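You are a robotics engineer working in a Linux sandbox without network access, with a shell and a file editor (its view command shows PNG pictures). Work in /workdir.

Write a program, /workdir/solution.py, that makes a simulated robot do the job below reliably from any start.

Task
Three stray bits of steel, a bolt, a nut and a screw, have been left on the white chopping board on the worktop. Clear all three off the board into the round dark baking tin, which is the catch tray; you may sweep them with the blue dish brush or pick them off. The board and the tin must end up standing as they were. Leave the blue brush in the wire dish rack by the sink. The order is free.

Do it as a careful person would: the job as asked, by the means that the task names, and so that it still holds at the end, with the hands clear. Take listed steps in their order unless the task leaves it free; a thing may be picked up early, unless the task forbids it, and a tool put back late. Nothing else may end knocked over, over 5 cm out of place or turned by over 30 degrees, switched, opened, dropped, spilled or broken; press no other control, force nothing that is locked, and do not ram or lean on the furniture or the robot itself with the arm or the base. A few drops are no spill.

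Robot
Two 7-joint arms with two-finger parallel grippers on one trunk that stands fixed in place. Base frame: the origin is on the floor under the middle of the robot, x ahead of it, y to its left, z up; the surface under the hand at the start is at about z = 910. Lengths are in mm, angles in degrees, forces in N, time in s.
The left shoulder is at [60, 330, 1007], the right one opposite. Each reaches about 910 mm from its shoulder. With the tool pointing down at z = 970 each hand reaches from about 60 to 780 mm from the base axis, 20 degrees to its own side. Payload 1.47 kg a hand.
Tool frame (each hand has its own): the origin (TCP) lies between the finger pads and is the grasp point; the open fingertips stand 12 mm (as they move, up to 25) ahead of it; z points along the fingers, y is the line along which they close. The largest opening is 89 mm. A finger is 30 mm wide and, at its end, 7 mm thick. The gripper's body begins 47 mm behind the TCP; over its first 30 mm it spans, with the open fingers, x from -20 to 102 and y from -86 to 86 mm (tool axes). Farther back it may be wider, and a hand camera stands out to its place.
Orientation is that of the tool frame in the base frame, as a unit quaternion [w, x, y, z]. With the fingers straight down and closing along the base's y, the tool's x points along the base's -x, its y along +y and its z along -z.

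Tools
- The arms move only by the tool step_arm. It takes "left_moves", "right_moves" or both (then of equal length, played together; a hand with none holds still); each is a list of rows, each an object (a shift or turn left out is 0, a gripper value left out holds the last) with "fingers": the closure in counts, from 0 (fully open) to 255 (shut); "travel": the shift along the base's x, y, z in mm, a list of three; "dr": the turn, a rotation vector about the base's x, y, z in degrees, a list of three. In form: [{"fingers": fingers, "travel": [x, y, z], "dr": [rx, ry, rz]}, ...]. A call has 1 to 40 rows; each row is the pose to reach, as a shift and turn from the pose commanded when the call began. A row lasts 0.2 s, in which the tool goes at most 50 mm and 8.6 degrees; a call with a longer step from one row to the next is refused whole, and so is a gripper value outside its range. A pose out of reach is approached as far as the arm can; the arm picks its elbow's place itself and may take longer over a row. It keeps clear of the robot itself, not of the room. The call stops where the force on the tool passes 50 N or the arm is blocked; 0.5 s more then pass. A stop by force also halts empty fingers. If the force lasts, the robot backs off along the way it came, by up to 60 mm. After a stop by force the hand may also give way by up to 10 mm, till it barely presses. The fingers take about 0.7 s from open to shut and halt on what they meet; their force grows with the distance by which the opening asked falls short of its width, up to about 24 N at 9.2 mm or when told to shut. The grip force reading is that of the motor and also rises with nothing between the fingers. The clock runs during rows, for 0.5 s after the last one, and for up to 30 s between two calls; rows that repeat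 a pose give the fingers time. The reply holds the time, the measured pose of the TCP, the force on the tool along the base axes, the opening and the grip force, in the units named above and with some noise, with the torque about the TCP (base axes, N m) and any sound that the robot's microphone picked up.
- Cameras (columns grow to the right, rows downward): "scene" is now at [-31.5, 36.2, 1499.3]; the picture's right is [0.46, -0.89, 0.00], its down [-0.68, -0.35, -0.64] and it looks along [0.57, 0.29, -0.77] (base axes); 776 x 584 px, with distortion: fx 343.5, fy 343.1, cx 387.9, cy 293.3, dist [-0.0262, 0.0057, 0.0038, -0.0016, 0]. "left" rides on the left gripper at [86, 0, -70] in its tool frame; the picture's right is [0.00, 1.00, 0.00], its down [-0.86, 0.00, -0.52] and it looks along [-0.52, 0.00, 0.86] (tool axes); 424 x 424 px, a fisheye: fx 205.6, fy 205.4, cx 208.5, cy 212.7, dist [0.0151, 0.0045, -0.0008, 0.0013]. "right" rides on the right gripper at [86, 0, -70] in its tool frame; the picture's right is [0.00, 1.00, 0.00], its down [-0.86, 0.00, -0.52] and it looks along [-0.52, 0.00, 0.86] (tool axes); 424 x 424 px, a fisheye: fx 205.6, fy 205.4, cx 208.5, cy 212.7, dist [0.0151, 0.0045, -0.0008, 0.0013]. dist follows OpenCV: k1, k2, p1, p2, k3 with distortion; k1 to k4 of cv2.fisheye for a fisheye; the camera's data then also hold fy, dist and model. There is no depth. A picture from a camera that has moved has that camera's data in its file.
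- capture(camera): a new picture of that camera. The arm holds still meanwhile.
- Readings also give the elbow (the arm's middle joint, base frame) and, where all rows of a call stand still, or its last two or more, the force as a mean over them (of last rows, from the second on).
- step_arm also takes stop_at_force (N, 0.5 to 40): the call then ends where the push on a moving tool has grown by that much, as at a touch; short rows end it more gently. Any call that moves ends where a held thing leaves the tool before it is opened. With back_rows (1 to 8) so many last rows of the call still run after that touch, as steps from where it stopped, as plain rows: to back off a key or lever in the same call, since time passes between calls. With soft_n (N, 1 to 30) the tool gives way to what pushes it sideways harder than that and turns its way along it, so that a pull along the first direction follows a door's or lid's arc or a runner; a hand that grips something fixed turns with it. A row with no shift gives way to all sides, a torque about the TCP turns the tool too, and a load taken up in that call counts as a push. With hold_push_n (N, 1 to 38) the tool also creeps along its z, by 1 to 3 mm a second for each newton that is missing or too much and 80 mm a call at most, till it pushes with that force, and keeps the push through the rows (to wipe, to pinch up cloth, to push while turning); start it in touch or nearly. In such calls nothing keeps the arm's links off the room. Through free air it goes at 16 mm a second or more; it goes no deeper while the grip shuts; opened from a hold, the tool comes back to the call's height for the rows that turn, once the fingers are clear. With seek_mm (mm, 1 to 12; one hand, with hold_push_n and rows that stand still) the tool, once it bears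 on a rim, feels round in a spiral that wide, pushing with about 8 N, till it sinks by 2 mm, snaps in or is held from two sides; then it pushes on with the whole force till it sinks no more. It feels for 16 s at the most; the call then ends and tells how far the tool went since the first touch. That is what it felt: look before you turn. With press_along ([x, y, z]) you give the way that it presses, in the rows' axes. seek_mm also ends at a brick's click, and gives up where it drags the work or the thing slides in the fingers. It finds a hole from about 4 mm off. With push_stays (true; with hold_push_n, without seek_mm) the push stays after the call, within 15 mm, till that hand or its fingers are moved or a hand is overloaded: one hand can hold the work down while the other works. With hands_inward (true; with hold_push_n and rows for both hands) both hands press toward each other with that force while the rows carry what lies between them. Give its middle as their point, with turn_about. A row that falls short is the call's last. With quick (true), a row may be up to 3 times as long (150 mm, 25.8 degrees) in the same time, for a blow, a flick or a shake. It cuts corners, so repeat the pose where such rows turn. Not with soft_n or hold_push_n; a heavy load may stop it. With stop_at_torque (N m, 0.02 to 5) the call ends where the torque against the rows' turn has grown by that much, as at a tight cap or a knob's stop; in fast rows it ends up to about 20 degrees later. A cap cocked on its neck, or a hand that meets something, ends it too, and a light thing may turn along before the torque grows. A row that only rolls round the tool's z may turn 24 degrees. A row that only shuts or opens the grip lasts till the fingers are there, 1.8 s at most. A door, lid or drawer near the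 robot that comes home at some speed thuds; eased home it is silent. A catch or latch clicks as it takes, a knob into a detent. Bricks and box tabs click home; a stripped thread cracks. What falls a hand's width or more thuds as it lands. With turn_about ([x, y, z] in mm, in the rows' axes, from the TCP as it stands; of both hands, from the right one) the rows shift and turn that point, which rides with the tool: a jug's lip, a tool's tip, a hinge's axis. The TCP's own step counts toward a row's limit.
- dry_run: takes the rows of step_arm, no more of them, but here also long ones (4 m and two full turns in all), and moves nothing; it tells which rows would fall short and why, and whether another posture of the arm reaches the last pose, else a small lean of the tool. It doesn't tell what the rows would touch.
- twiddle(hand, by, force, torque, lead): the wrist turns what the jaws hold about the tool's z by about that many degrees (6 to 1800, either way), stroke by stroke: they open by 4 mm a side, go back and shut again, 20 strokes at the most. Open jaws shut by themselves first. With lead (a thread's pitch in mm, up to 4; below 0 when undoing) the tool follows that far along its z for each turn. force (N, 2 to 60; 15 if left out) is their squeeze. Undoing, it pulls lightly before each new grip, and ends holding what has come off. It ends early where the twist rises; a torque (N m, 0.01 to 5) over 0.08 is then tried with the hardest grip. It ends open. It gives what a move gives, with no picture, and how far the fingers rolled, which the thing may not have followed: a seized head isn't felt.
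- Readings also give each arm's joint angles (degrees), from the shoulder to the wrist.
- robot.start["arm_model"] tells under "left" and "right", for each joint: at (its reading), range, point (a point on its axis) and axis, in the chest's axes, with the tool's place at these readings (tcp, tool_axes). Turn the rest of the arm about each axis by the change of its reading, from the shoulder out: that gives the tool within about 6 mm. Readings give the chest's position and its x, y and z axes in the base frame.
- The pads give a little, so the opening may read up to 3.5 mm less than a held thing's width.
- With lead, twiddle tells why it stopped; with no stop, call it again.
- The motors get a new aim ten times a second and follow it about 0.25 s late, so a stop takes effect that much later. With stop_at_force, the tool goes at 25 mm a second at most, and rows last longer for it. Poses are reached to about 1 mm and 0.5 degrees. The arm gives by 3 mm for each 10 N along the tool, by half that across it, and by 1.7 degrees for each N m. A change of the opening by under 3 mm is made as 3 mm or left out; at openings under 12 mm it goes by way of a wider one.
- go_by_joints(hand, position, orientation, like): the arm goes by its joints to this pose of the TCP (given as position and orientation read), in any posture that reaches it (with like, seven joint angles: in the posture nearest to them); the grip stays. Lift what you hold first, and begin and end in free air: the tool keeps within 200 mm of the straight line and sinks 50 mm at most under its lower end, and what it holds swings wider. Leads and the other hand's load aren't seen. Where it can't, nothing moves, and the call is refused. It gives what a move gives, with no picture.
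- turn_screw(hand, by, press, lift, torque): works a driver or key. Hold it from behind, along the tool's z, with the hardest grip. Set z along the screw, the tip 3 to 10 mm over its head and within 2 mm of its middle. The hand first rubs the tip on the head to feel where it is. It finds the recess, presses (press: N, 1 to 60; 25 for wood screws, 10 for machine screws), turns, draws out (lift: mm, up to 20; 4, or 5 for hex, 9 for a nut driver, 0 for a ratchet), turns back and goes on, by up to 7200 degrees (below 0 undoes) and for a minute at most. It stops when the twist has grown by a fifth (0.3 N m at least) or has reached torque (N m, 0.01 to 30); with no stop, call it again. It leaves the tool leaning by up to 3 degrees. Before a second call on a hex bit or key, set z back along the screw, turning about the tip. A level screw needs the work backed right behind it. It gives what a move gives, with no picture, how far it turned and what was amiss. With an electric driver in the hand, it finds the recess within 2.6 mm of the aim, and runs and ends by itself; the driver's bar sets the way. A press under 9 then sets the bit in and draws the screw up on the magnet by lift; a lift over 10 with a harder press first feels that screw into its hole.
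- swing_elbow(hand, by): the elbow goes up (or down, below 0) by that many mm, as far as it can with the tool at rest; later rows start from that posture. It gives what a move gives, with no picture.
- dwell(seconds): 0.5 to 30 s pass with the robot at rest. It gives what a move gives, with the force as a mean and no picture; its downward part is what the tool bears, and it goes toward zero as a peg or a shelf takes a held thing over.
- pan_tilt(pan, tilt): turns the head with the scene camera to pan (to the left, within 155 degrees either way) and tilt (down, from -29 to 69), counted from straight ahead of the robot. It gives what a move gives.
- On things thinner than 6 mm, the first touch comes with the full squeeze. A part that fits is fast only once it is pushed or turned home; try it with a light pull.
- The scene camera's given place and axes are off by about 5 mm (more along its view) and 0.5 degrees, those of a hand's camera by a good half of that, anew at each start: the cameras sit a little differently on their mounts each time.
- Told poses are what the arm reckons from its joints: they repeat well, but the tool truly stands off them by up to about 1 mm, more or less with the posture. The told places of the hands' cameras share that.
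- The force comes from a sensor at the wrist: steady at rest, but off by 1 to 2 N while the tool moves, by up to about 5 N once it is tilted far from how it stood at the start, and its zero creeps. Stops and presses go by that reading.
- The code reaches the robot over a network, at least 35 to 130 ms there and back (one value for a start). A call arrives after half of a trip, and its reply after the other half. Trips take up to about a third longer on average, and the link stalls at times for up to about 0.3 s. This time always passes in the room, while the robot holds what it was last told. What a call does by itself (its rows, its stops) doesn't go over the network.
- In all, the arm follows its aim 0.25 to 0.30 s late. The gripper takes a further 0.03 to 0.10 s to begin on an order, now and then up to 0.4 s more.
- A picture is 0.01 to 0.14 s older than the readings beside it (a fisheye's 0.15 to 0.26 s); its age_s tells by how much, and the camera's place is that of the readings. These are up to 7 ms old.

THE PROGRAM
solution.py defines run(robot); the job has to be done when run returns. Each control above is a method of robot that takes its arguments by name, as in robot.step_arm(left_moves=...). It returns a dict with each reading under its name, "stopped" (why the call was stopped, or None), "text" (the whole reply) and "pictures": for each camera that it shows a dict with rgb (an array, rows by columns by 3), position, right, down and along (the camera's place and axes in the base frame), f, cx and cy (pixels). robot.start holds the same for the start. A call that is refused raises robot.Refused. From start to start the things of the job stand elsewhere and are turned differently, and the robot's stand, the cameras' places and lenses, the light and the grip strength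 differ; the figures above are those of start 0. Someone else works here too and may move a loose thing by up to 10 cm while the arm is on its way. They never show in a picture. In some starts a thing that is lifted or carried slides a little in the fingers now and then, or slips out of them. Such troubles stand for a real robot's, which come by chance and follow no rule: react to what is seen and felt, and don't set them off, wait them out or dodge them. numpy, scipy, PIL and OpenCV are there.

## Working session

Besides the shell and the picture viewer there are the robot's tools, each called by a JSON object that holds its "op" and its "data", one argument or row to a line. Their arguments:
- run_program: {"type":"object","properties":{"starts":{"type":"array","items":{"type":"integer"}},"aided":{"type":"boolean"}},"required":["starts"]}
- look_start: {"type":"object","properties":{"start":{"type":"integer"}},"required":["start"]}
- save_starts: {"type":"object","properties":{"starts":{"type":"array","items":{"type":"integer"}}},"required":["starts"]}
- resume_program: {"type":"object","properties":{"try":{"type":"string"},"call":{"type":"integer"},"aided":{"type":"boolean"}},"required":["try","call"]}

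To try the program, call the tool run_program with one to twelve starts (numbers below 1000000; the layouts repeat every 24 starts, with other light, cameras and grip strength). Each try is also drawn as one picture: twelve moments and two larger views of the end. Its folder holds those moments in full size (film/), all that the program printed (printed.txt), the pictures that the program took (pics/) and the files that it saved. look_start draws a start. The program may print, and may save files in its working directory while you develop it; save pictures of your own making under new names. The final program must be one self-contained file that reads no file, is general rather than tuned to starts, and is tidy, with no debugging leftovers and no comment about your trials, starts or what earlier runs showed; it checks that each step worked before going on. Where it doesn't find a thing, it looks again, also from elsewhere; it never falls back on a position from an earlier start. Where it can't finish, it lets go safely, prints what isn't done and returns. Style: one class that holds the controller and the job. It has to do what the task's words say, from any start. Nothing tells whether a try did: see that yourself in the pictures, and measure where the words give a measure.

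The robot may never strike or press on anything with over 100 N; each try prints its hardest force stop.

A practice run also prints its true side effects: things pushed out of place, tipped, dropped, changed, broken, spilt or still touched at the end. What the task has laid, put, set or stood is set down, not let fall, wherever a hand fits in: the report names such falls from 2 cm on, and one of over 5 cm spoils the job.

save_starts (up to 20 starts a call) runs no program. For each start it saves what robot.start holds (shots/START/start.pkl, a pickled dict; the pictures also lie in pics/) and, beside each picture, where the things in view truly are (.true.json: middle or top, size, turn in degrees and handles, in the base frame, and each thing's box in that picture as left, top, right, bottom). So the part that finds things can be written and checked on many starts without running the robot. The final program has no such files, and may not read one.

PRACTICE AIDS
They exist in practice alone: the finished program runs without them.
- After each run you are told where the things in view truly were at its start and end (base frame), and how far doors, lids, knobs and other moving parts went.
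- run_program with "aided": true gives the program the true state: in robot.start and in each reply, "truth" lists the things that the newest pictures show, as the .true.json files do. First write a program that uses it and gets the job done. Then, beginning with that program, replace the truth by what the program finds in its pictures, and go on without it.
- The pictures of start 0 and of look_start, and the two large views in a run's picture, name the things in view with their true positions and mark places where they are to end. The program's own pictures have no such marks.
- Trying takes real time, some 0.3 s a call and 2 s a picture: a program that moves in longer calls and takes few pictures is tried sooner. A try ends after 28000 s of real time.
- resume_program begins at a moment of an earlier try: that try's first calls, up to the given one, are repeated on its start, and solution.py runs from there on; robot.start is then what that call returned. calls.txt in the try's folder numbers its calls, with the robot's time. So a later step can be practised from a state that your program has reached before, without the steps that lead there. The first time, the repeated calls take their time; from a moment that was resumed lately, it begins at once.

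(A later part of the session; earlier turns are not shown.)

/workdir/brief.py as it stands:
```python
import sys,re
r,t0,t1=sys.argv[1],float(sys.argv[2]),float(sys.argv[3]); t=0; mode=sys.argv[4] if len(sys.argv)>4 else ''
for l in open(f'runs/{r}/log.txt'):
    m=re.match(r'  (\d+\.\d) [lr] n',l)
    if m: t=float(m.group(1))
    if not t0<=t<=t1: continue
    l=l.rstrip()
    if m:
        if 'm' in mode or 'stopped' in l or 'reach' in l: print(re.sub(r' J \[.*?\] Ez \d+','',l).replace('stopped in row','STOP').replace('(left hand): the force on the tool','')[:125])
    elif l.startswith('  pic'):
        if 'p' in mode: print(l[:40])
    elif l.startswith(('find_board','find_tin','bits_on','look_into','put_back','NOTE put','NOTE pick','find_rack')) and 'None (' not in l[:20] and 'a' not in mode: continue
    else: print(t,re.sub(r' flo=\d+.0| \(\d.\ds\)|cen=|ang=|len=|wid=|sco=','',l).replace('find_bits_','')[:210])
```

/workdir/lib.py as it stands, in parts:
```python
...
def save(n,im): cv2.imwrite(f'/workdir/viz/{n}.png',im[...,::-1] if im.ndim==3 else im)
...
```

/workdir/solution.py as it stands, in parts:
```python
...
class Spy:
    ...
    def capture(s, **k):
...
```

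{"op": "run_program", "data": {
  "starts": [4,3,15,20,28,34,76,98],
  "aided": true
}}

```text
start 4: the program ran to its end; ended at 433 s after 291 calls; force stops 0; side effects: none; picture: runs/033_start4/film.png
truly, at the start (base frame, mm): bolt middle [485.0, 270.0, 926.0], turned -90.0 degrees; sandwich tin middle [546.0, -39.0, 933.0], turned 65.0 degrees; steel nut middle [405.0, 270.0, 924.0], turned -90.0 degrees; steel screw middle [445.0, 200.0, 925.0], turned -90.0 degrees; dish brush middle [474.0, 446.0, 930.0], turned 161.0 degrees; dish rack top [540.0, 680.0, 941.0], turned 0.0 degrees; chopping board middle [445.0, 240.0, 915.0], turned 0.0 degrees; dishwasher start button middle [354.0, 45.0, 794.0], slid to -0.0 (shut 0.0, open 3.0); dishwasher programme button middle [354.0, 101.0, 794.0], slid to -0.0 (shut 0.0, open 3.0); dishwasher power button middle [354.0, 356.0, 794.0], slid to -0.0 (shut 0.0, open 3.0)
truly, at the end (base frame, mm): bolt middle [509.0, -51.0, 919.0], turned -127.0 degrees; sandwich tin middle [546.0, -39.0, 933.0], turned 65.0 degrees; steel nut middle [548.0, 2.0, 917.0], turned -106.0 degrees; steel screw middle [566.0, -52.0, 918.0], turned -127.0 degrees; dish brush middle [549.0, 664.0, 961.0], turned -169.0 degrees; chopping board middle [445.0, 240.0, 915.0], turned 0.0 degrees; gas hob front left knob middle [410.0, -490.0, 929.0], turned to 0.0 degrees (shut 0.0, open 160.0); front left burner cap middle [515.0, -320.0, 940.0], turned -90.0 degrees; front left pan support middle [515.0, -320.0, 938.0], turned -90.0 degrees; kitchen roll middle [702.0, 437.0, 1043.0], turned -94.0 degrees; gas hob back left knob middle [410.0, -556.0, 929.0], turned to 0.0 degrees (shut 0.0, open 160.0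); dishwasher power button middle [354.0, 356.0, 794.0], slid to -0.0 (shut 0.0, open 3.0); oven function knob middle [345.0, -280.0, 792.0], turned to 0.0 degrees (shut 0.0, open 180.0); kitchen roll holder middle [710.0, 425.0, 1084.0], turned -90.0 degrees; oven temperature knob middle [345.0, -455.0, 792.0], turned to 0.0 degrees (shut 0.0, open 260.0); dishwasher programme button middle [354.0, 101.0, 794.0], slid to -0.0 (shut 0.0, open 3.0)
truly, parts that move: dishwasher start button slides from 0 (shut) to 3 (open) mm: -0 at the start, -0 to -0 on the way, -0 at the end; dishwasher programme button slides from 0 (shut) to 3 (open) mm: -0 at the start, -0 to -0 on the way, -0 at the end; dishwasher power button slides from 0 (shut) to 3 (open) mm: -0 at the start, -0 to -0 on the way, -0 at the end; gas hob front left knob turns from 0 (shut) to 160 (open) degrees: 0 at the start, 0 to 0 on the way, 0 at the end; gas hob back left knob turns from 0 (shut) to 160 (open) degrees: 0 at the start, 0 to 0 on the way, 0 at the end; oven function knob turns from 0 (shut) to 180 (open) degrees: 0 at the start, 0 to 0 on the way, 0 at the end; gas hob back right knob turns from 0 (shut) to 160 (open) degrees: 0 at the start, 0 to 0 on the way, 0 at the end; oven temperature knob turns from 0 (shut) to 260 (open) degrees: 0 at the start, 0 to 0 on the way, 0 at the end
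t=433.4 pics=67 minElbow=1220 in_tin=3 | STOP t=32.0 [ 447.2  459.5 1002.4] stopped in row 4 (left hand): the held thing left the tool; the commanded pose is now the  | pick_brush failed t=33.8 | STOP t=65.6 [ 445.9  430.4 1002.6] stopped in row 1 (left hand): the held thing left the tool; the commanded pose is now the  | pick_brush failed t=67.4 | refind_brush failed t=87.9 | pick_brush failed t=87.9 | STOP t=121.8 [ 444.3  454.7 1104.3] stopped in row 3 (left hand): the held thing left the tool; the commanded pose is now the  | roll t=164.7 | STOP t=195.2 [ 451.2  471.4 1000.5] stopped in row 4 (left hand): the held thing left the tool; the commanded pose is now the  | pick_brush failed t=197.0

start 3: the program ran to its end; ended at 149 s after 104 calls; force stops 0; side effects: none; picture: runs/033_start3/film.png
truly, at the start (base frame, mm): bolt middle [657.0, 270.0, 926.0], turned -90.0 degrees; sandwich tin middle [534.0, -29.0, 933.0], turned 156.0 degrees; steel nut middle [577.0, 270.0, 924.0], turned -90.0 degrees; dish brush middle [656.0, 442.0, 930.0], turned 0.0 degrees; dish rack top [590.0, 680.0, 941.0], turned 0.0 degrees; dish rack middle [581.0, 744.0, 973.0], turned 0.0 degrees; dishwasher start button middle [404.0, 45.0, 794.0], slid to -0.0 (shut 0.0, open 3.0); tap spout middle [289.0, 905.0, 1185.0], turned to 0.0 degrees (shut 0.0, open 100.0); dishwasher programme button middle [404.0, 101.0, 794.0], slid to -0.0 (shut 0.0, open 3.0); chopping board middle [617.0, 240.0, 915.0], turned 0.0 degrees
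truly, at the end (base frame, mm): bolt middle [500.0, -48.0, 919.0], turned -127.0 degrees; sandwich tin middle [534.0, -29.0, 933.0], turned 156.0 degrees; steel nut middle [532.0, 9.0, 917.0], turned -120.0 degrees; steel screw middle [550.0, -46.0, 918.0], turned -128.0 degrees; dish brush middle [588.0, 689.0, 960.0], turned 0.0 degrees; chopping board middle [617.0, 240.0, 915.0], turned 0.0 degrees; gas hob front left knob middle [460.0, -490.0, 929.0], turned to 0.0 degrees (shut 0.0, open 160.0); dishwasher power button middle [404.0, 356.0, 794.0], slid to -0.0 (shut 0.0, open 3.0); gas hob back left knob middle [460.0, -556.0, 929.0], turned to 0.0 degrees (shut 0.0, open 160.0); front left burner cap middle [565.0, -320.0, 940.0], turned -90.0 degrees; front left pan support middle [565.0, -320.0, 938.0], turned -90.0 degrees; dishwasher programme button middle [404.0, 101.0, 794.0], slid to -0.0 (shut 0.0, open 3.0); gas hob back right knob middle [460.0, -622.0, 929.0], turned to 0.0 degrees (shut 0.0, open 160.0); oven function knob middle [395.0, -280.0, 792.0], turned to 0.0 degrees (shut 0.0, open 180.0); oven temperature knob middle [395.0, -455.0, 792.0], turned to 0.0 degrees (shut 0.0, open 260.0)
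truly, parts that move: dishwasher start button slides from 0 (shut) to 3 (open) mm: -0 at the start, -0 to -0 on the way, -0 at the end; tap spout turns from 0 (shut) to 100 (open) degrees: 0 at the start, 0 to 0 on the way, 0 at the end; dishwasher programme button slides from 0 (shut) to 3 (open) mm: -0 at the start, -0 to -0 on the way, -0 at the end; gas hob front left knob turns from 0 (shut) to 160 (open) degrees: 0 at the start, 0 to 0 on the way, 0 at the end; gas hob back left knob turns from 0 (shut) to 160 (open) degrees: 0 at the start, 0 to 0 on the way, 0 at the end; gas hob back right knob turns from 0 (shut) to 160 (open) degrees: 0 at the start, 0 to 0 on the way, 0 at the end; oven function knob turns from 0 (shut) to 180 (open) degrees: 0 at the start, 0 to 0 on the way, 0 at the end; oven temperature knob turns from 0 (shut) to 260 (open) degrees: 0 at the start, 0 to 0 on the way, 0 at the end
t=149.3 pics=27 minElbow=1208 in_tin=3

start 15: the program ran to its end; ended at 157 s after 106 calls; force stops 0; side effects: none; picture: runs/033_start15/film.png
truly, at the start (base frame, mm): bolt middle [628.0, 320.0, 926.0], turned -90.0 degrees; sandwich tin middle [487.0, 28.0, 933.0], turned 152.0 degrees; steel nut middle [548.0, 320.0, 924.0], turned -90.0 degrees; steel screw middle [588.0, 250.0, 925.0], turned -90.0 degrees; dish brush middle [628.0, 486.0, 930.0], turned 16.0 degrees; dish rack top [590.0, 730.0, 941.0], turned 0.0 degrees; chopping board middle [588.0, 290.0, 915.0], turned 0.0 degrees; dishwasher power button middle [404.0, 406.0, 794.0], slid to -0.0 (shut 0.0, open 3.0); dishwasher start button middle [404.0, 95.0, 794.0], slid to -0.0 (shut 0.0, open 3.0); dishwasher programme button middle [404.0, 151.0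, 794.0], slid to -0.0 (shut 0.0, open 3.0); dish rack middle [581.0, 794.0, 973.0], turned 0.0 degrees
truly, at the end (base frame, mm): bolt middle [457.0, 9.0, 919.0], turned -125.0 degrees; sandwich tin middle [487.0, 28.0, 933.0], turned 152.0 degrees; steel nut middle [485.0, 67.0, 917.0], turned -124.0 degrees; steel screw middle [504.0, 16.0, 918.0], turned -125.0 degrees; dish brush middle [590.0, 738.0, 961.0], turned 0.0 degrees; chopping board middle [588.0, 290.0, 915.0], turned 0.0 degrees; gas hob front left knob middle [460.0, -440.0, 929.0], turned to 0.0 degrees (shut 0.0, open 160.0); gas hob back left knob middle [460.0, -506.0, 929.0], turned to 0.0 degrees (shut 0.0, open 160.0); dishwasher power button middle [404.0, 406.0, 794.0], slid to -0.0 (shut 0.0, open 3.0); gas hob back right knob middle [460.0, -572.0, 929.0], turned to 0.0 degrees (shut 0.0, open 160.0); front left burner cap middle [565.0, -270.0, 940.0], turned -90.0 degrees; front left pan support middle [565.0, -270.0, 938.0], turned -90.0 degrees; dishwasher programme button middle [404.0, 151.0, 794.0], slid to -0.0 (shut 0.0, open 3.0); oven temperature knob middle [395.0, -405.0, 792.0], turned to 0.0 degrees (shut 0.0, open 260.0); oven function knob middle [395.0, -230.0, 792.0], turned to 0.0 degrees (shut 0.0, open 180.0); dishwasher start button middle [404.0, 95.0, 794.0], slid to -0.0 (shut 0.0, open 3.0)
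truly, parts that move: dishwasher power button slides from 0 (shut) to 3 (open) mm: -0 at the start, -0 to -0 on the way, -0 at the end; dishwasher start button slides from 0 (shut) to 3 (open) mm: -0 at the start, -0 to -0 on the way, -0 at the end; dishwasher programme button slides from 0 (shut) to 3 (open) mm: -0 at the start, -0 to -0 on the way, -0 at the end; gas hob front left knob turns from 0 (shut) to 160 (open) degrees: 0 at the start, 0 to 0 on the way, 0 at the end; gas hob back left knob turns from 0 (shut) to 160 (open) degrees: 0 at the start, 0 to 0 on the way, 0 at the end; gas hob back right knob turns from 0 (shut) to 160 (open) degrees: 0 at the start, 0 to 0 on the way, 0 at the end; oven temperature knob turns from 0 (shut) to 260 (open) degrees: 0 at the start, 0 to 0 on the way, 0 at the end; gas hob front right knob turns from 0 (shut) to 160 (open) degrees: 0 at the start, 0 to 0 on the way, 0 at the end
t=156.7 pics=28 minElbow=1198 in_tin=3

start 20: the program ran to its end; ended at 160 s after 108 calls; force stops 0; side effects: none; picture: runs/033_start20/film.png
truly, at the start (base frame, mm): bolt middle [528.0, 270.0, 926.0], turned -90.0 degrees; sandwich tin middle [505.0, -67.0, 933.0], turned 16.0 degrees; steel nut middle [448.0, 270.0, 924.0], turned -90.0 degrees; steel screw middle [488.0, 200.0, 925.0], turned -90.0 degrees; dish brush middle [488.0, 420.0, 930.0], turned 0.0 degrees; dish rack top [590.0, 680.0, 941.0], turned 0.0 degrees; chopping board middle [488.0, 240.0, 915.0], turned 0.0 degrees; dishwasher start button middle [404.0, 45.0, 794.0], slid to -0.0 (shut 0.0, open 3.0); dishwasher programme button middle [404.0, 101.0, 794.0], slid to -0.0 (shut 0.0, open 3.0)
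truly, at the end (base frame, mm): bolt middle [475.0, -73.0, 919.0], turned -131.0 degrees; sandwich tin middle [505.0, -67.0, 933.0], turned 16.0 degrees; steel nut middle [515.0, -26.0, 917.0], turned -120.0 degrees; steel screw middle [529.0, -80.0, 918.0], turned -131.0 degrees; dish brush middle [571.0, 691.0, 960.0], turned -1.0 degrees; chopping board middle [488.0, 240.0, 915.0], turned 0.0 degrees; gas hob front left knob middle [460.0, -490.0, 929.0], turned to 0.0 degrees (shut 0.0, open 160.0); gas hob back left knob middle [460.0, -556.0, 929.0], turned to 0.0 degrees (shut 0.0, open 160.0); front left burner cap middle [565.0, -320.0, 940.0], turned -90.0 degrees; dishwasher power button middle [404.0, 356.0, 794.0], slid to -0.0 (shut 0.0, open 3.0); kitchen roll middle [738.0, 436.0, 1043.0], turned -90.0 degrees; front left pan support middle [565.0, -320.0, 938.0], turned -90.0 degrees; oven function knob middle [395.0, -280.0, 792.0], turned to 0.0 degrees (shut 0.0, open 180.0); oven temperature knob middle [395.0, -455.0, 792.0], turned to 0.0 degrees (shut 0.0, open 260.0); gas hob back right knob middle [460.0, -622.0, 929.0], turned to 0.0 degrees (shut 0.0, open 160.0); kitchen roll holder middle [753.0, 425.0, 1084.0], turned -90.0 degrees
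truly, parts that move: dishwasher start button slides from 0 (shut) to 3 (open) mm: -0 at the start, -0 to -0 on the way, -0 at the end; dishwasher programme button slides from 0 (shut) to 3 (open) mm: -0 at the start, -0 to -0 on the way, -0 at the end; gas hob front left knob turns from 0 (shut) to 160 (open) degrees: 0 at the start, 0 to 0 on the way, 0 at the end; gas hob back left knob turns from 0 (shut) to 160 (open) degrees: 0 at the start, 0 to 0 on the way, 0 at the end; oven function knob turns from 0 (shut) to 180 (open) degrees: 0 at the start, 0 to 0 on the way, 0 at the end; oven temperature knob turns from 0 (shut) to 260 (open) degrees: 0 at the start, 0 to 0 on the way, 0 at the end; gas hob back right knob turns from 0 (shut) to 160 (open) degrees: 0 at the start, 0 to 0 on the way, 0 at the end; gas hob front right knob turns from 0 (shut) to 160 (open) degrees: 0 at the start, 0 to 0 on the way, 0 at the end
t=159.7 pics=29 minElbow=1211 in_tin=3

start 28: the program ran to its end; ended at 192 s after 126 calls; force stops 0; side effects: none; picture: runs/033_start28/film.png
truly, at the start (base frame, mm): bolt middle [485.0, 270.0, 926.0], turned -90.0 degrees; sandwich tin middle [546.0, -39.0, 933.0], turned 65.0 degrees; steel nut middle [405.0, 270.0, 924.0], turned -90.0 degrees; steel screw middle [445.0, 200.0, 925.0], turned -90.0 degrees; dish brush middle [474.0, 446.0, 930.0], turned 161.0 degrees; dish rack top [540.0, 680.0, 941.0], turned 0.0 degrees; chopping board middle [445.0, 240.0, 915.0], turned 0.0 degrees; kitchen roll middle [695.0, 436.0, 1043.0], turned -90.0 degrees; dishwasher start button middle [354.0, 45.0, 794.0], slid to -0.0 (shut 0.0, open 3.0); dishwasher programme button middle [354.0, 101.0, 794.0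], slid to -0.0 (shut 0.0, open 3.0); dish rack middle [531.0, 744.0, 973.0], turned 0.0 degrees
truly, at the end (base frame, mm): bolt middle [509.0, -49.0, 919.0], turned -127.0 degrees; sandwich tin middle [546.0, -39.0, 933.0], turned 65.0 degrees; steel nut middle [544.0, 2.0, 917.0], turned -117.0 degrees; steel screw middle [562.0, -51.0, 918.0], turned -127.0 degrees; dish brush middle [547.0, 687.0, 961.0], turned 180.0 degrees; chopping board middle [445.0, 240.0, 915.0], turned 0.0 degrees; kitchen roll middle [695.0, 436.0, 1043.0], turned -90.0 degrees; gas hob front left knob middle [410.0, -490.0, 929.0], turned to 0.0 degrees (shut 0.0, open 160.0); front left burner cap middle [515.0, -320.0, 940.0], turned -90.0 degrees; front left pan support middle [515.0, -320.0, 938.0], turned -90.0 degrees; dishwasher power button middle [354.0, 356.0, 794.0], slid to -0.0 (shut 0.0, open 3.0); gas hob back left knob middle [410.0, -556.0, 929.0], turned to 0.0 degrees (shut 0.0, open 160.0); kitchen roll holder middle [710.0, 425.0, 1084.0], turned -90.0 degrees; gas hob back right knob middle [410.0, -622.0, 929.0], turned to 0.0 degrees (shut 0.0, open 160.0); oven function knob middle [345.0, -280.0, 792.0], turned to 0.0 degrees (shut 0.0, open 180.0); dishwasher programme button middle [354.0, 101.0, 794.0], slid to -0.0 (shut 0.0, open 3.0)
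truly, parts that move: dishwasher start button slides from 0 (shut) to 3 (open) mm: -0 at the start, -0 to -0 on the way, -0 at the end; dishwasher programme button slides from 0 (shut) to 3 (open) mm: -0 at the start, -0 to -0 on the way, -0 at the end; gas hob front left knob turns from 0 (shut) to 160 (open) degrees: 0 at the start, 0 to 0 on the way, 0 at the end; gas hob back left knob turns from 0 (shut) to 160 (open) degrees: 0 at the start, 0 to 0 on the way, 0 at the end; gas hob back right knob turns from 0 (shut) to 160 (open) degrees: 0 at the start, 0 to 0 on the way, 0 at the end; oven function knob turns from 0 (shut) to 180 (open) degrees: 0 at the start, 0 to 0 on the way, 0 at the end; oven temperature knob turns from 0 (shut) to 260 (open) degrees: 0 at the start, 0 to 0 on the way, 0 at the end; tap lever turns from 0 (shut) to 60 (open) degrees: -0 at the start, -0 to -0 on the way, -0 at the end
t=192.0 pics=32 minElbow=1215 in_tin=3 | STOP t=31.5 [ 444.1  456.8 1001.3] stopped in row 4 (left hand): the held thing left the tool; the commanded pose is now the  | pick_brush failed t=33.6

start 34: the program ran to its end; ended at 166 s after 115 calls; force stops 0; side effects: dish brush tipped; dish rack was pushed out of place; dish brush was dropped, not set down; picture: runs/033_start34/film.png
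truly, at the start (base frame, mm): bolt middle [507.0, 270.0, 926.0], turned -90.0 degrees; sandwich tin middle [470.0, -10.0, 933.0], turned 43.0 degrees; steel nut middle [427.0, 270.0, 924.0], turned -90.0 degrees; dish brush middle [497.0, 441.0, 930.0], turned -27.0 degrees; dish rack top [540.0, 680.0, 941.0], turned 0.0 degrees; chopping board middle [467.0, 240.0, 915.0], turned 0.0 degrees
truly, at the end (base frame, mm): bolt middle [433.0, -24.0, 919.0], turned -129.0 degrees; sandwich tin middle [470.0, -10.0, 933.0], turned 43.0 degrees; steel nut middle [482.0, -23.0, 917.0], turned -107.0 degrees; steel screw middle [476.0, 24.0, 918.0], turned -130.0 degrees; dish brush middle [618.0, 549.0, 926.0], turned 17.0 degrees; chopping board middle [467.0, 240.0, 915.0], turned 0.0 degrees; gas hob front left knob middle [410.0, -490.0, 929.0], turned to 0.0 degrees (shut 0.0, open 160.0); kitchen roll middle [717.0, 436.0, 1043.0], turned -90.0 degrees; front left burner cap middle [515.0, -320.0, 940.0], turned -90.0 degrees; front left pan support middle [515.0, -320.0, 938.0], turned -90.0 degrees; gas hob back left knob middle [410.0, -556.0, 929.0], turned to 0.0 degrees (shut 0.0, open 160.0); dishwasher power button middle [354.0, 356.0, 794.0], slid to -0.0 (shut 0.0, open 3.0); kitchen roll holder middle [732.0, 425.0, 1084.0], turned -90.0 degrees; gas hob back right knob middle [410.0, -622.0, 929.0], turned to 0.0 degrees (shut 0.0, open 160.0); oven function knob middle [345.0, -280.0, 792.0], turned to 0.0 degrees (shut 0.0, open 180.0); oven temperature knob middle [345.0, -455.0, 792.0], turned to 0.0 degrees (shut 0.0, open 260.0)
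truly, parts that move: gas hob front left knob turns from 0 (shut) to 160 (open) degrees: 0 at the start, 0 to 0 on the way, 0 at the end; gas hob back left knob turns from 0 (shut) to 160 (open) degrees: 0 at the start, 0 to 0 on the way, 0 at the end; gas hob back right knob turns from 0 (shut) to 160 (open) degrees: 0 at the start, 0 to 0 on the way, 0 at the end; oven function knob turns from 0 (shut) to 180 (open) degrees: 0 at the start, 0 to 0 on the way, 0 at the end; oven temperature knob turns from 0 (shut) to 260 (open) degrees: 0 at the start, 0 to 0 on the way, 0 at the end; gas hob front right knob turns from 0 (shut) to 160 (open) degrees: 0 at the start, 0 to 0 on the way, 0 at the end; tap lever turns from 0 (shut) to 60 (open) degrees: -0 at the start, -0 to -0 on the way, 0 at the end; tap spout turns from 0 (shut) to 100 (open) degrees: 0 at the start, 0 to 0 on the way, 0 at the end
Not done: the brush does not lie upright in the rack (the rack was not found)
t=165.9 pics=33 minElbow=1223 in_tin=3 | STOP t=40.6 [ 562.6  693.9 1059.6] stopped in row 2 (left hand): the held thing left the tool; the commanded pose is now the  | find_rack failed t=48.4 | find_rack failed t=52.4 | find_rack failed t=58.0 | find_rack failed t=61.9

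start 76: the program ran to its end; ended at 148 s after 104 calls; force stops 0; side effects: none; picture: runs/033_start76/film.png
truly, at the start (base frame, mm): bolt middle [485.0, 270.0, 926.0], turned -90.0 degrees; sandwich tin middle [546.0, -39.0, 933.0], turned 65.0 degrees; steel nut middle [405.0, 270.0, 924.0], turned -90.0 degrees; steel screw middle [445.0, 200.0, 925.0], turned -90.0 degrees; dish brush middle [474.0, 446.0, 930.0], turned 161.0 degrees; dish rack top [540.0, 680.0, 941.0], turned 0.0 degrees; chopping board middle [445.0, 240.0, 915.0], turned 0.0 degrees; dishwasher start button middle [354.0, 45.0, 794.0], slid to -0.0 (shut 0.0, open 3.0); dishwasher programme button middle [354.0, 101.0, 794.0], slid to -0.0 (shut 0.0, open 3.0); kitchen roll middle [695.0, 436.0, 1043.0], turned -90.0 degrees; dishwasher power button middle [354.0, 356.0, 794.0], slid to -0.0 (shut 0.0, open 3.0)
truly, at the end (base frame, mm): bolt middle [508.0, -49.0, 919.0], turned -127.0 degrees; sandwich tin middle [546.0, -39.0, 933.0], turned 65.0 degrees; steel nut middle [546.0, 2.0, 917.0], turned -103.0 degrees; steel screw middle [563.0, -51.0, 918.0], turned -127.0 degrees; dish brush middle [549.0, 685.0, 961.0], turned 180.0 degrees; chopping board middle [445.0, 240.0, 915.0], turned 0.0 degrees; gas hob front left knob middle [410.0, -490.0, 929.0], turned to 0.0 degrees (shut 0.0, open 160.0); front left burner cap middle [515.0, -320.0, 940.0], turned -90.0 degrees; kitchen roll middle [695.0, 436.0, 1043.0], turned -90.0 degrees; front left pan support middle [515.0, -320.0, 938.0], turned -90.0 degrees; gas hob back left knob middle [410.0, -556.0, 929.0], turned to 0.0 degrees (shut 0.0, open 160.0); dishwasher power button middle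 [354.0, 356.0, 794.0], slid to -0.0 (shut 0.0, open 3.0); kitchen roll holder middle [710.0, 425.0, 1084.0], turned -90.0 degrees; oven function knob middle [345.0, -280.0, 792.0], turned to 0.0 degrees (shut 0.0, open 180.0); oven temperature knob middle [345.0, -455.0, 792.0], turned to 0.0 degrees (shut 0.0, open 260.0); gas hob front right knob middle [410.0, -688.0, 929.0], turned to 0.0 degrees (shut 0.0, open 160.0)
truly, parts that move: dishwasher start button slides from 0 (shut) to 3 (open) mm: -0 at the start, -0 to -0 on the way, -0 at the end; dishwasher programme button slides from 0 (shut) to 3 (open) mm: -0 at the start, -0 to -0 on the way, -0 at the end; dishwasher power button slides from 0 (shut) to 3 (open) mm: -0 at the start, -0 to -0 on the way, -0 at the end; gas hob front left knob turns from 0 (shut) to 160 (open) degrees: 0 at the start, 0 to 0 on the way, 0 at the end; gas hob back left knob turns from 0 (shut) to 160 (open) degrees: 0 at the start, 0 to 0 on the way, 0 at the end; oven function knob turns from 0 (shut) to 180 (open) degrees: 0 at the start, 0 to 0 on the way, 0 at the end; gas hob back right knob turns from 0 (shut) to 160 (open) degrees: 0 at the start, 0 to 0 on the way, 0 at the end; oven temperature knob turns from 0 (shut) to 260 (open) degrees: 0 at the start, 0 to 0 on the way, 0 at the end
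t=147.5 pics=27 minElbow=1214 in_tin=3

start 98: the program ran to its end; ended at 181 s after 120 calls; force stops 0; side effects: none; picture: runs/033_start98/film.png
truly, at the start (base frame, mm): bolt middle [527.0, 270.0, 926.0], turned -90.0 degrees; sandwich tin middle [666.0, -39.0, 933.0], turned 168.0 degrees; steel nut middle [447.0, 270.0, 924.0], turned -90.0 degrees; steel screw middle [487.0, 200.0, 925.0], turned -90.0 degrees; dish brush middle [487.0, 420.0, 930.0], turned 0.0 degrees; chopping board middle [487.0, 240.0, 915.0], turned 0.0 degrees
truly, at the end (base frame, mm): bolt middle [624.0, -55.0, 919.0], turned -121.0 degrees; sandwich tin middle [666.0, -39.0, 933.0], turned 168.0 degrees; steel nut middle [681.0, -51.0, 921.0], turned -115.0 degrees; dish brush middle [578.0, 684.0, 960.0], turned 0.0 degrees; chopping board middle [487.0, 240.0, 915.0], turned 0.0 degrees; dishwasher power button middle [404.0, 356.0, 794.0], slid to -0.0 (shut 0.0, open 3.0); kitchen roll middle [737.0, 436.0, 1043.0], turned -90.0 degrees; gas hob front left knob middle [460.0, -490.0, 929.0], turned to 0.0 degrees (shut 0.0, open 160.0); kitchen roll holder middle [752.0, 425.0, 1084.0], turned -90.0 degrees; gas hob back left knob middle [460.0, -556.0, 929.0], turned to 0.0 degrees (shut 0.0, open 160.0); front left burner cap middle [565.0, -320.0, 940.0], turned -90.0 degrees; front left pan support middle [565.0, -320.0, 938.0], turned -90.0 degrees; dishwasher programme button middle [404.0, 101.0, 794.0], slid to -0.0 (shut 0.0, open 3.0); gas hob back right knob middle [460.0, -622.0, 929.0], turned to 0.0 degrees (shut 0.0, open 160.0)
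truly, parts that move: gas hob front left knob turns from 0 (shut) to 160 (open) degrees: 0 at the start, 0 to 0 on the way, 0 at the end; gas hob back left knob turns from 0 (shut) to 160 (open) degrees: 0 at the start, 0 to 0 on the way, 0 at the end; gas hob back right knob turns from 0 (shut) to 160 (open) degrees: 0 at the start, 0 to 0 on the way, 0 at the end; tap lever turns from 0 (shut) to 60 (open) degrees: -0 at the start, -0 to -0 on the way, -0 at the end; tap spout turns from 0 (shut) to 100 (open) degrees: 0 at the start, 0 to 0 on the way, 0 at the end; dishwasher power button slides from 0 (shut) to 3 (open) mm: -0 at the start, -0 to -0 on the way, -0 at the end; dishwasher programme button slides from 0 (shut) to 3 (open) mm: -0 at the start, -0 to -0 on the way, -0 at the end; dishwasher start button slides from 0 (shut) to 3 (open) mm: -0 at the start, -0 to -0 on the way, -0 at the end
t=180.9 pics=31 minElbow=1170 in_tin=3 | STOP t=111.1 [520.8 177.1 995.1] stopped in row 4 (left hand): the held thing left the tool; the commanded pose is now the
```

```bash
cd /workdir && python brief.py 033_start34 25 66 ma; grep MOVED runs/033_start34/log.txt | head
```

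```text
  25.2 l n4 [525.8, 424.9, 1002.4] F [-0.2, -0.1, -0.2] w 50.8 0.3
  28.0 l n5 [525.0, 424.7, 949.2] F [-0.3, 0.2, 0.3] w 50.8 0.1
  31.5 l n18 [525.5, 424.9, 933.2] F [-0.2, 0.1, 0.5] w 50.8 0.1 STOP 15  changed by as much as was asked; the commanded pose
31.5 lower -> 933.2
  33.0 l n2 [525.2, 424.8, 937.2] F [0.1, 0.1, -0.2] w 16.4 27.8
33.0 grip -> True
  34.4 l n4 [524.9, 425.0, 1001.5] F [-0.2, -0.1, -0.8] w 16.4 28.3
34.4 pick_brush -> {[503.  436.4] 152.8 223.7 39.9 hei=933.1 slo=0.00 to_=[ 0.9 -0.5] off=25.0}
  35.9 l n4 [493.9, 451.6, 995.1] F [-0.3, 0.6, -0.7] w 16.4 27.7
  37.1 l n3 [493.6, 452.1, 1104.7] F [-0.1, 0.2, -0.9] w 16.8 27.5
  39.2 l n7 [570.3, 681.3, 1104.9] F [1.8, -9.3, -0.6] w 11.2 28.2
  40.6 l n2 [562.6, 693.9, 1059.6] F [-0.4, 0.0, -0.2] w 0.0 22.1 STOP 2 (left hand): the held thing left the tool; the comma
40.6 NOTE STOP t=40.6 [ 562.6  693.9 1059.6] stopped in row 2 (left hand): the held thing left the tool; the commanded pose is now the
  41.7 l n2 [562.2, 694.2, 1104.3] F [-0.2, 0.0, -1.1] w 0.0 22.0
  42.8 l n1 [562.2, 693.5, 1105.4] F [-0.3, -0.2, -0.3] w 12.8 0.0
  43.6 l n1 [562.5, 693.7, 1104.9] F [-0.1, -0.1, -0.4] w 12.8 0.0
43.6 put_back -> None
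43.6 NOTE put_back t=43.6
43.6 lay_in_rack -> None
  46.9 l n13 [469.7, 609.7, 1149.4] F [-0.1, -0.3, -0.8] w 88.8 0.1
46.9    MOVED dish brush [497.0, 441.0, 930.0] [618.0, 549.0, 926.0] 17.0 129
  48.4 l n4 [470.3, 710.9, 1150.2] F [-0.1, -0.3, -0.6] w 88.8 0.0
48.4 find_rack -> None
48.4 NOTE find_rack failed t=48.4
  50.8 l n4 [444.9, 584.3, 1150.3] F [-0.1, -0.2, -0.4] w 88.8 0.1
  52.4 l n4 [444.7, 685.5, 1149.9] F [0.0, -0.7, -0.2] w 88.8 0.0
52.4 find_rack -> None
52.4 NOTE find_rack failed t=52.4
  55.6 l n4 [401.4, 540.0, 1150.1] F [-0.4, -0.1, -0.7] w 88.8 0.1
  58.0 l n4 [399.2, 639.2, 1150.0] F [-0.1, -0.2, -0.4] w 88.8 0.0
58.0 find_rack -> None
58.0 NOTE find_rack failed t=58.0
  60.4 l n4 [470.2, 610.2, 1150.7] F [-0.1, -0.3, -0.6] w 88.8 0.0
  61.9 l n4 [469.5, 710.0, 1148.9] F [0.1, 0.1, -0.6] w 88.8 0.1
61.9 find_rack -> None
61.9 NOTE find_rack failed t=61.9
   MOVED dish brush [497.0, 441.0, 930.0] [618.0, 549.0, 926.0] 17.0 129
   MOVED bolt [507.0, 270.0, 926.0] [434.0, -24.0, 973.0] -130.0 1
   MOVED bolt [434.0, -24.0, 973.0] [433.0, -24.0, 919.0] -129.0 0
   MOVED steel screw [467.0, 200.0, 925.0] [475.0, 24.0, 972.0] -130.0 0
   MOVED steel screw [475.0, 24.0, 972.0] [476.0, 25.0, 918.0] -130.0 0
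   MOVED steel nut [427.0, 270.0, 924.0] [483.0, -23.0, 973.0] -119.0 1
   MOVED steel nut [483.0, -23.0, 973.0] [482.0, -23.0, 917.0] -107.0 0
```

View /workdir/runs/033_start34/film.png

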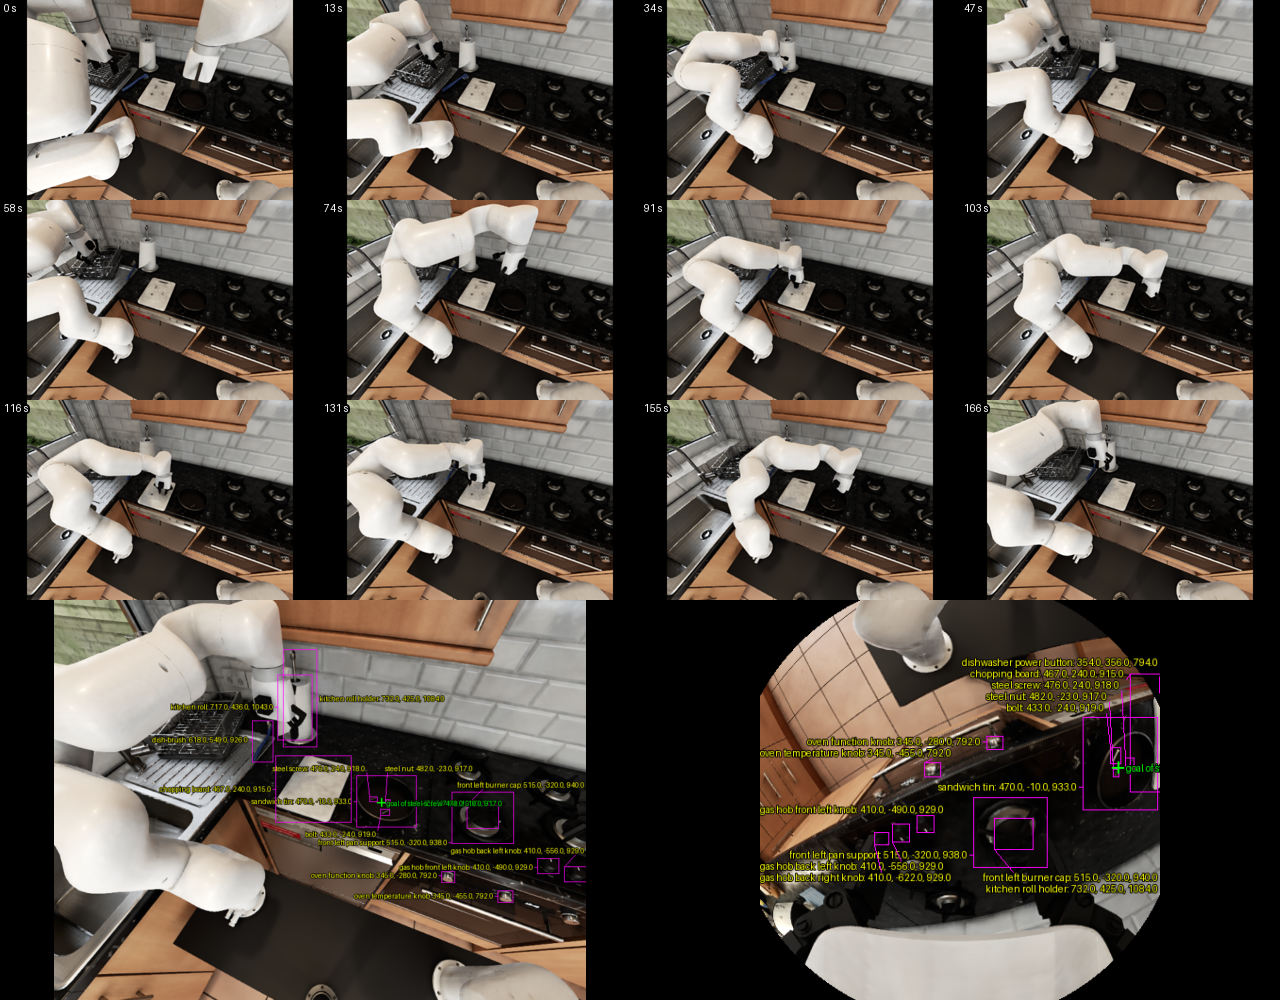

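```bash
cd /workdir && sed -n 15,32p runs/033_start34/calls.txt; cat > devpeek.py <<'E'

def run(robot):
    r = robot.capture(camera='left')
    print(r['t'], r['left_position'], r['left_width'], r['left_wrist_force'], r['left_moment'], [t for t in r['truth'] if 'brush' in t['name']])
    r = robot.dwell(seconds=1.0)
    print(r['t'], r['left_position'], r['left_width'], r['left_wrist_force'], r['left_moment'])
    r = robot.capture(camera='scene'); r = robot.capture(camera='left')
    print(r['t'], r['left_position'], r['left_width'], r['left_wrist_force'], r['left_moment'], [t for t in r['truth'] if 'brush' in t['name']])
E
cp devpeek.py solution.py
```

```text
15 25.2 s step_arm
16 28.0 s step_arm
17 31.5 s step_arm
18 33.0 s step_arm
19 34.4 s step_arm
20 35.9 s step_arm
21 37.1 s step_arm
22 39.2 s step_arm
23 40.6 s step_arm
24 41.7 s step_arm
25 42.8 s step_arm
26 43.6 s step_arm
27 46.9 s step_arm
28 47.0 s capture
29 48.4 s step_arm
30 48.5 s capture
31 50.8 s step_arm
32 50.9 s capture
```

{"op": "resume_program", "data": {
  "try": "033_start34",
  "call": 21,
  "aided": true
}}

```text
start 34: the program crashed; ended at 37 s after 1 calls; force stops 0; side effects: dish brush is still touched; picture: runs/034_start34/film.png
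truly, at the start (base frame, mm): bolt middle [507.0, 270.0, 926.0], turned -90.0 degrees; sandwich tin middle [470.0, -10.0, 933.0], turned 43.0 degrees; steel nut middle [427.0, 270.0, 924.0], turned -90.0 degrees; dish brush middle [497.0, 441.0, 930.0], turned -27.0 degrees; dish rack top [540.0, 680.0, 941.0], turned 0.0 degrees; chopping board middle [467.0, 240.0, 915.0], turned 0.0 degrees
truly, at the end (base frame, mm): bolt middle [507.0, 270.0, 926.0], turned -90.0 degrees; sandwich tin middle [470.0, -10.0, 933.0], turned 43.0 degrees; steel nut middle [427.0, 270.0, 924.0], turned -90.0 degrees; steel screw middle [467.0, 200.0, 925.0], turned -90.0 degrees; dish brush middle [473.0, 453.0, 1055.0], turned -1.0 degrees; kitchen roll middle [717.0, 436.0, 1043.0], turned -90.0 degrees; chopping board middle [467.0, 240.0, 915.0], turned 0.0 degrees; kitchen roll holder middle [732.0, 425.0, 1084.0], turned -90.0 degrees; dish rack middle [531.0, 744.0, 973.0], turned 0.0 degrees; gas hob front left knob middle [410.0, -490.0, 929.0], turned to 0.0 degrees (shut 0.0, open 160.0); front left burner cap middle [515.0, -320.0, 940.0], turned -90.0 degrees; front left pan support middle [515.0, -320.0, 938.0], turned -90.0 degrees; dishwasher power button middle [354.0, 356.0, 794.0], slid to -0.0 (shut 0.0, open 3.0); gas hob back left knob middle [410.0, -556.0, 929.0], turned to 0.0 degrees (shut 0.0, open 160.0); gas hob back right knob middle [410.0, -622.0, 929.0], turned to 0.0 degrees (shut 0.0, open 160.0); oven function knob middle [345.0, -280.0, 792.0], turned to 0.0 degrees (shut 0.0, open 180.0)
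truly, parts that move: gas hob front left knob turns from 0 (shut) to 160 (open) degrees: 0 at the start, 0 to 0 on the way, 0 at the end; gas hob back left knob turns from 0 (shut) to 160 (open) degrees: 0 at the start, 0 to 0 on the way, 0 at the end; gas hob back right knob turns from 0 (shut) to 160 (open) degrees: 0 at the start, 0 to 0 on the way, 0 at the end; oven function knob turns from 0 (shut) to 180 (open) degrees: 0 at the start, 0 to 0 on the way, 0 at the end; oven temperature knob turns from 0 (shut) to 260 (open) degrees: 0 at the start, 0 to 0 on the way, 0 at the end; gas hob front right knob turns from 0 (shut) to 160 (open) degrees: 0 at the start, 0 to 0 on the way, 0 at the end; tap lever turns from 0 (shut) to 60 (open) degrees: -0 at the start, -0 to -0 on the way, -0 at the end; tap spout turns from 0 (shut) to 100 (open) degrees: 0 at the start, 0 to 0 on the way, 0 at the end
Traceback (most recent call last):
  File "solution.py", line 4, in run
    print(r['t'], r['left_position'], r['left_width'], r['left_wrist_force'], r['left_moment'], [t for t in r['truth'] if 'brush' in t['name']])
          ~^^^^^
KeyError: 't'
```

```bash
cd /workdir && ls runs/034_start34/pics; python -c "
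from PIL import Image
import glob
f=sorted(glob.glob('runs/034_start34/pics/*left.png'))[-1]
print(f)
Image.open(f).resize((848,848)).save('viz/a.png')"; cat runs/034_start34/pics/*true.json 2>/dev/null | head -c 600
```

```text
028_left.json
028_left.png
runs/034_start34/pics/028_left.png
```

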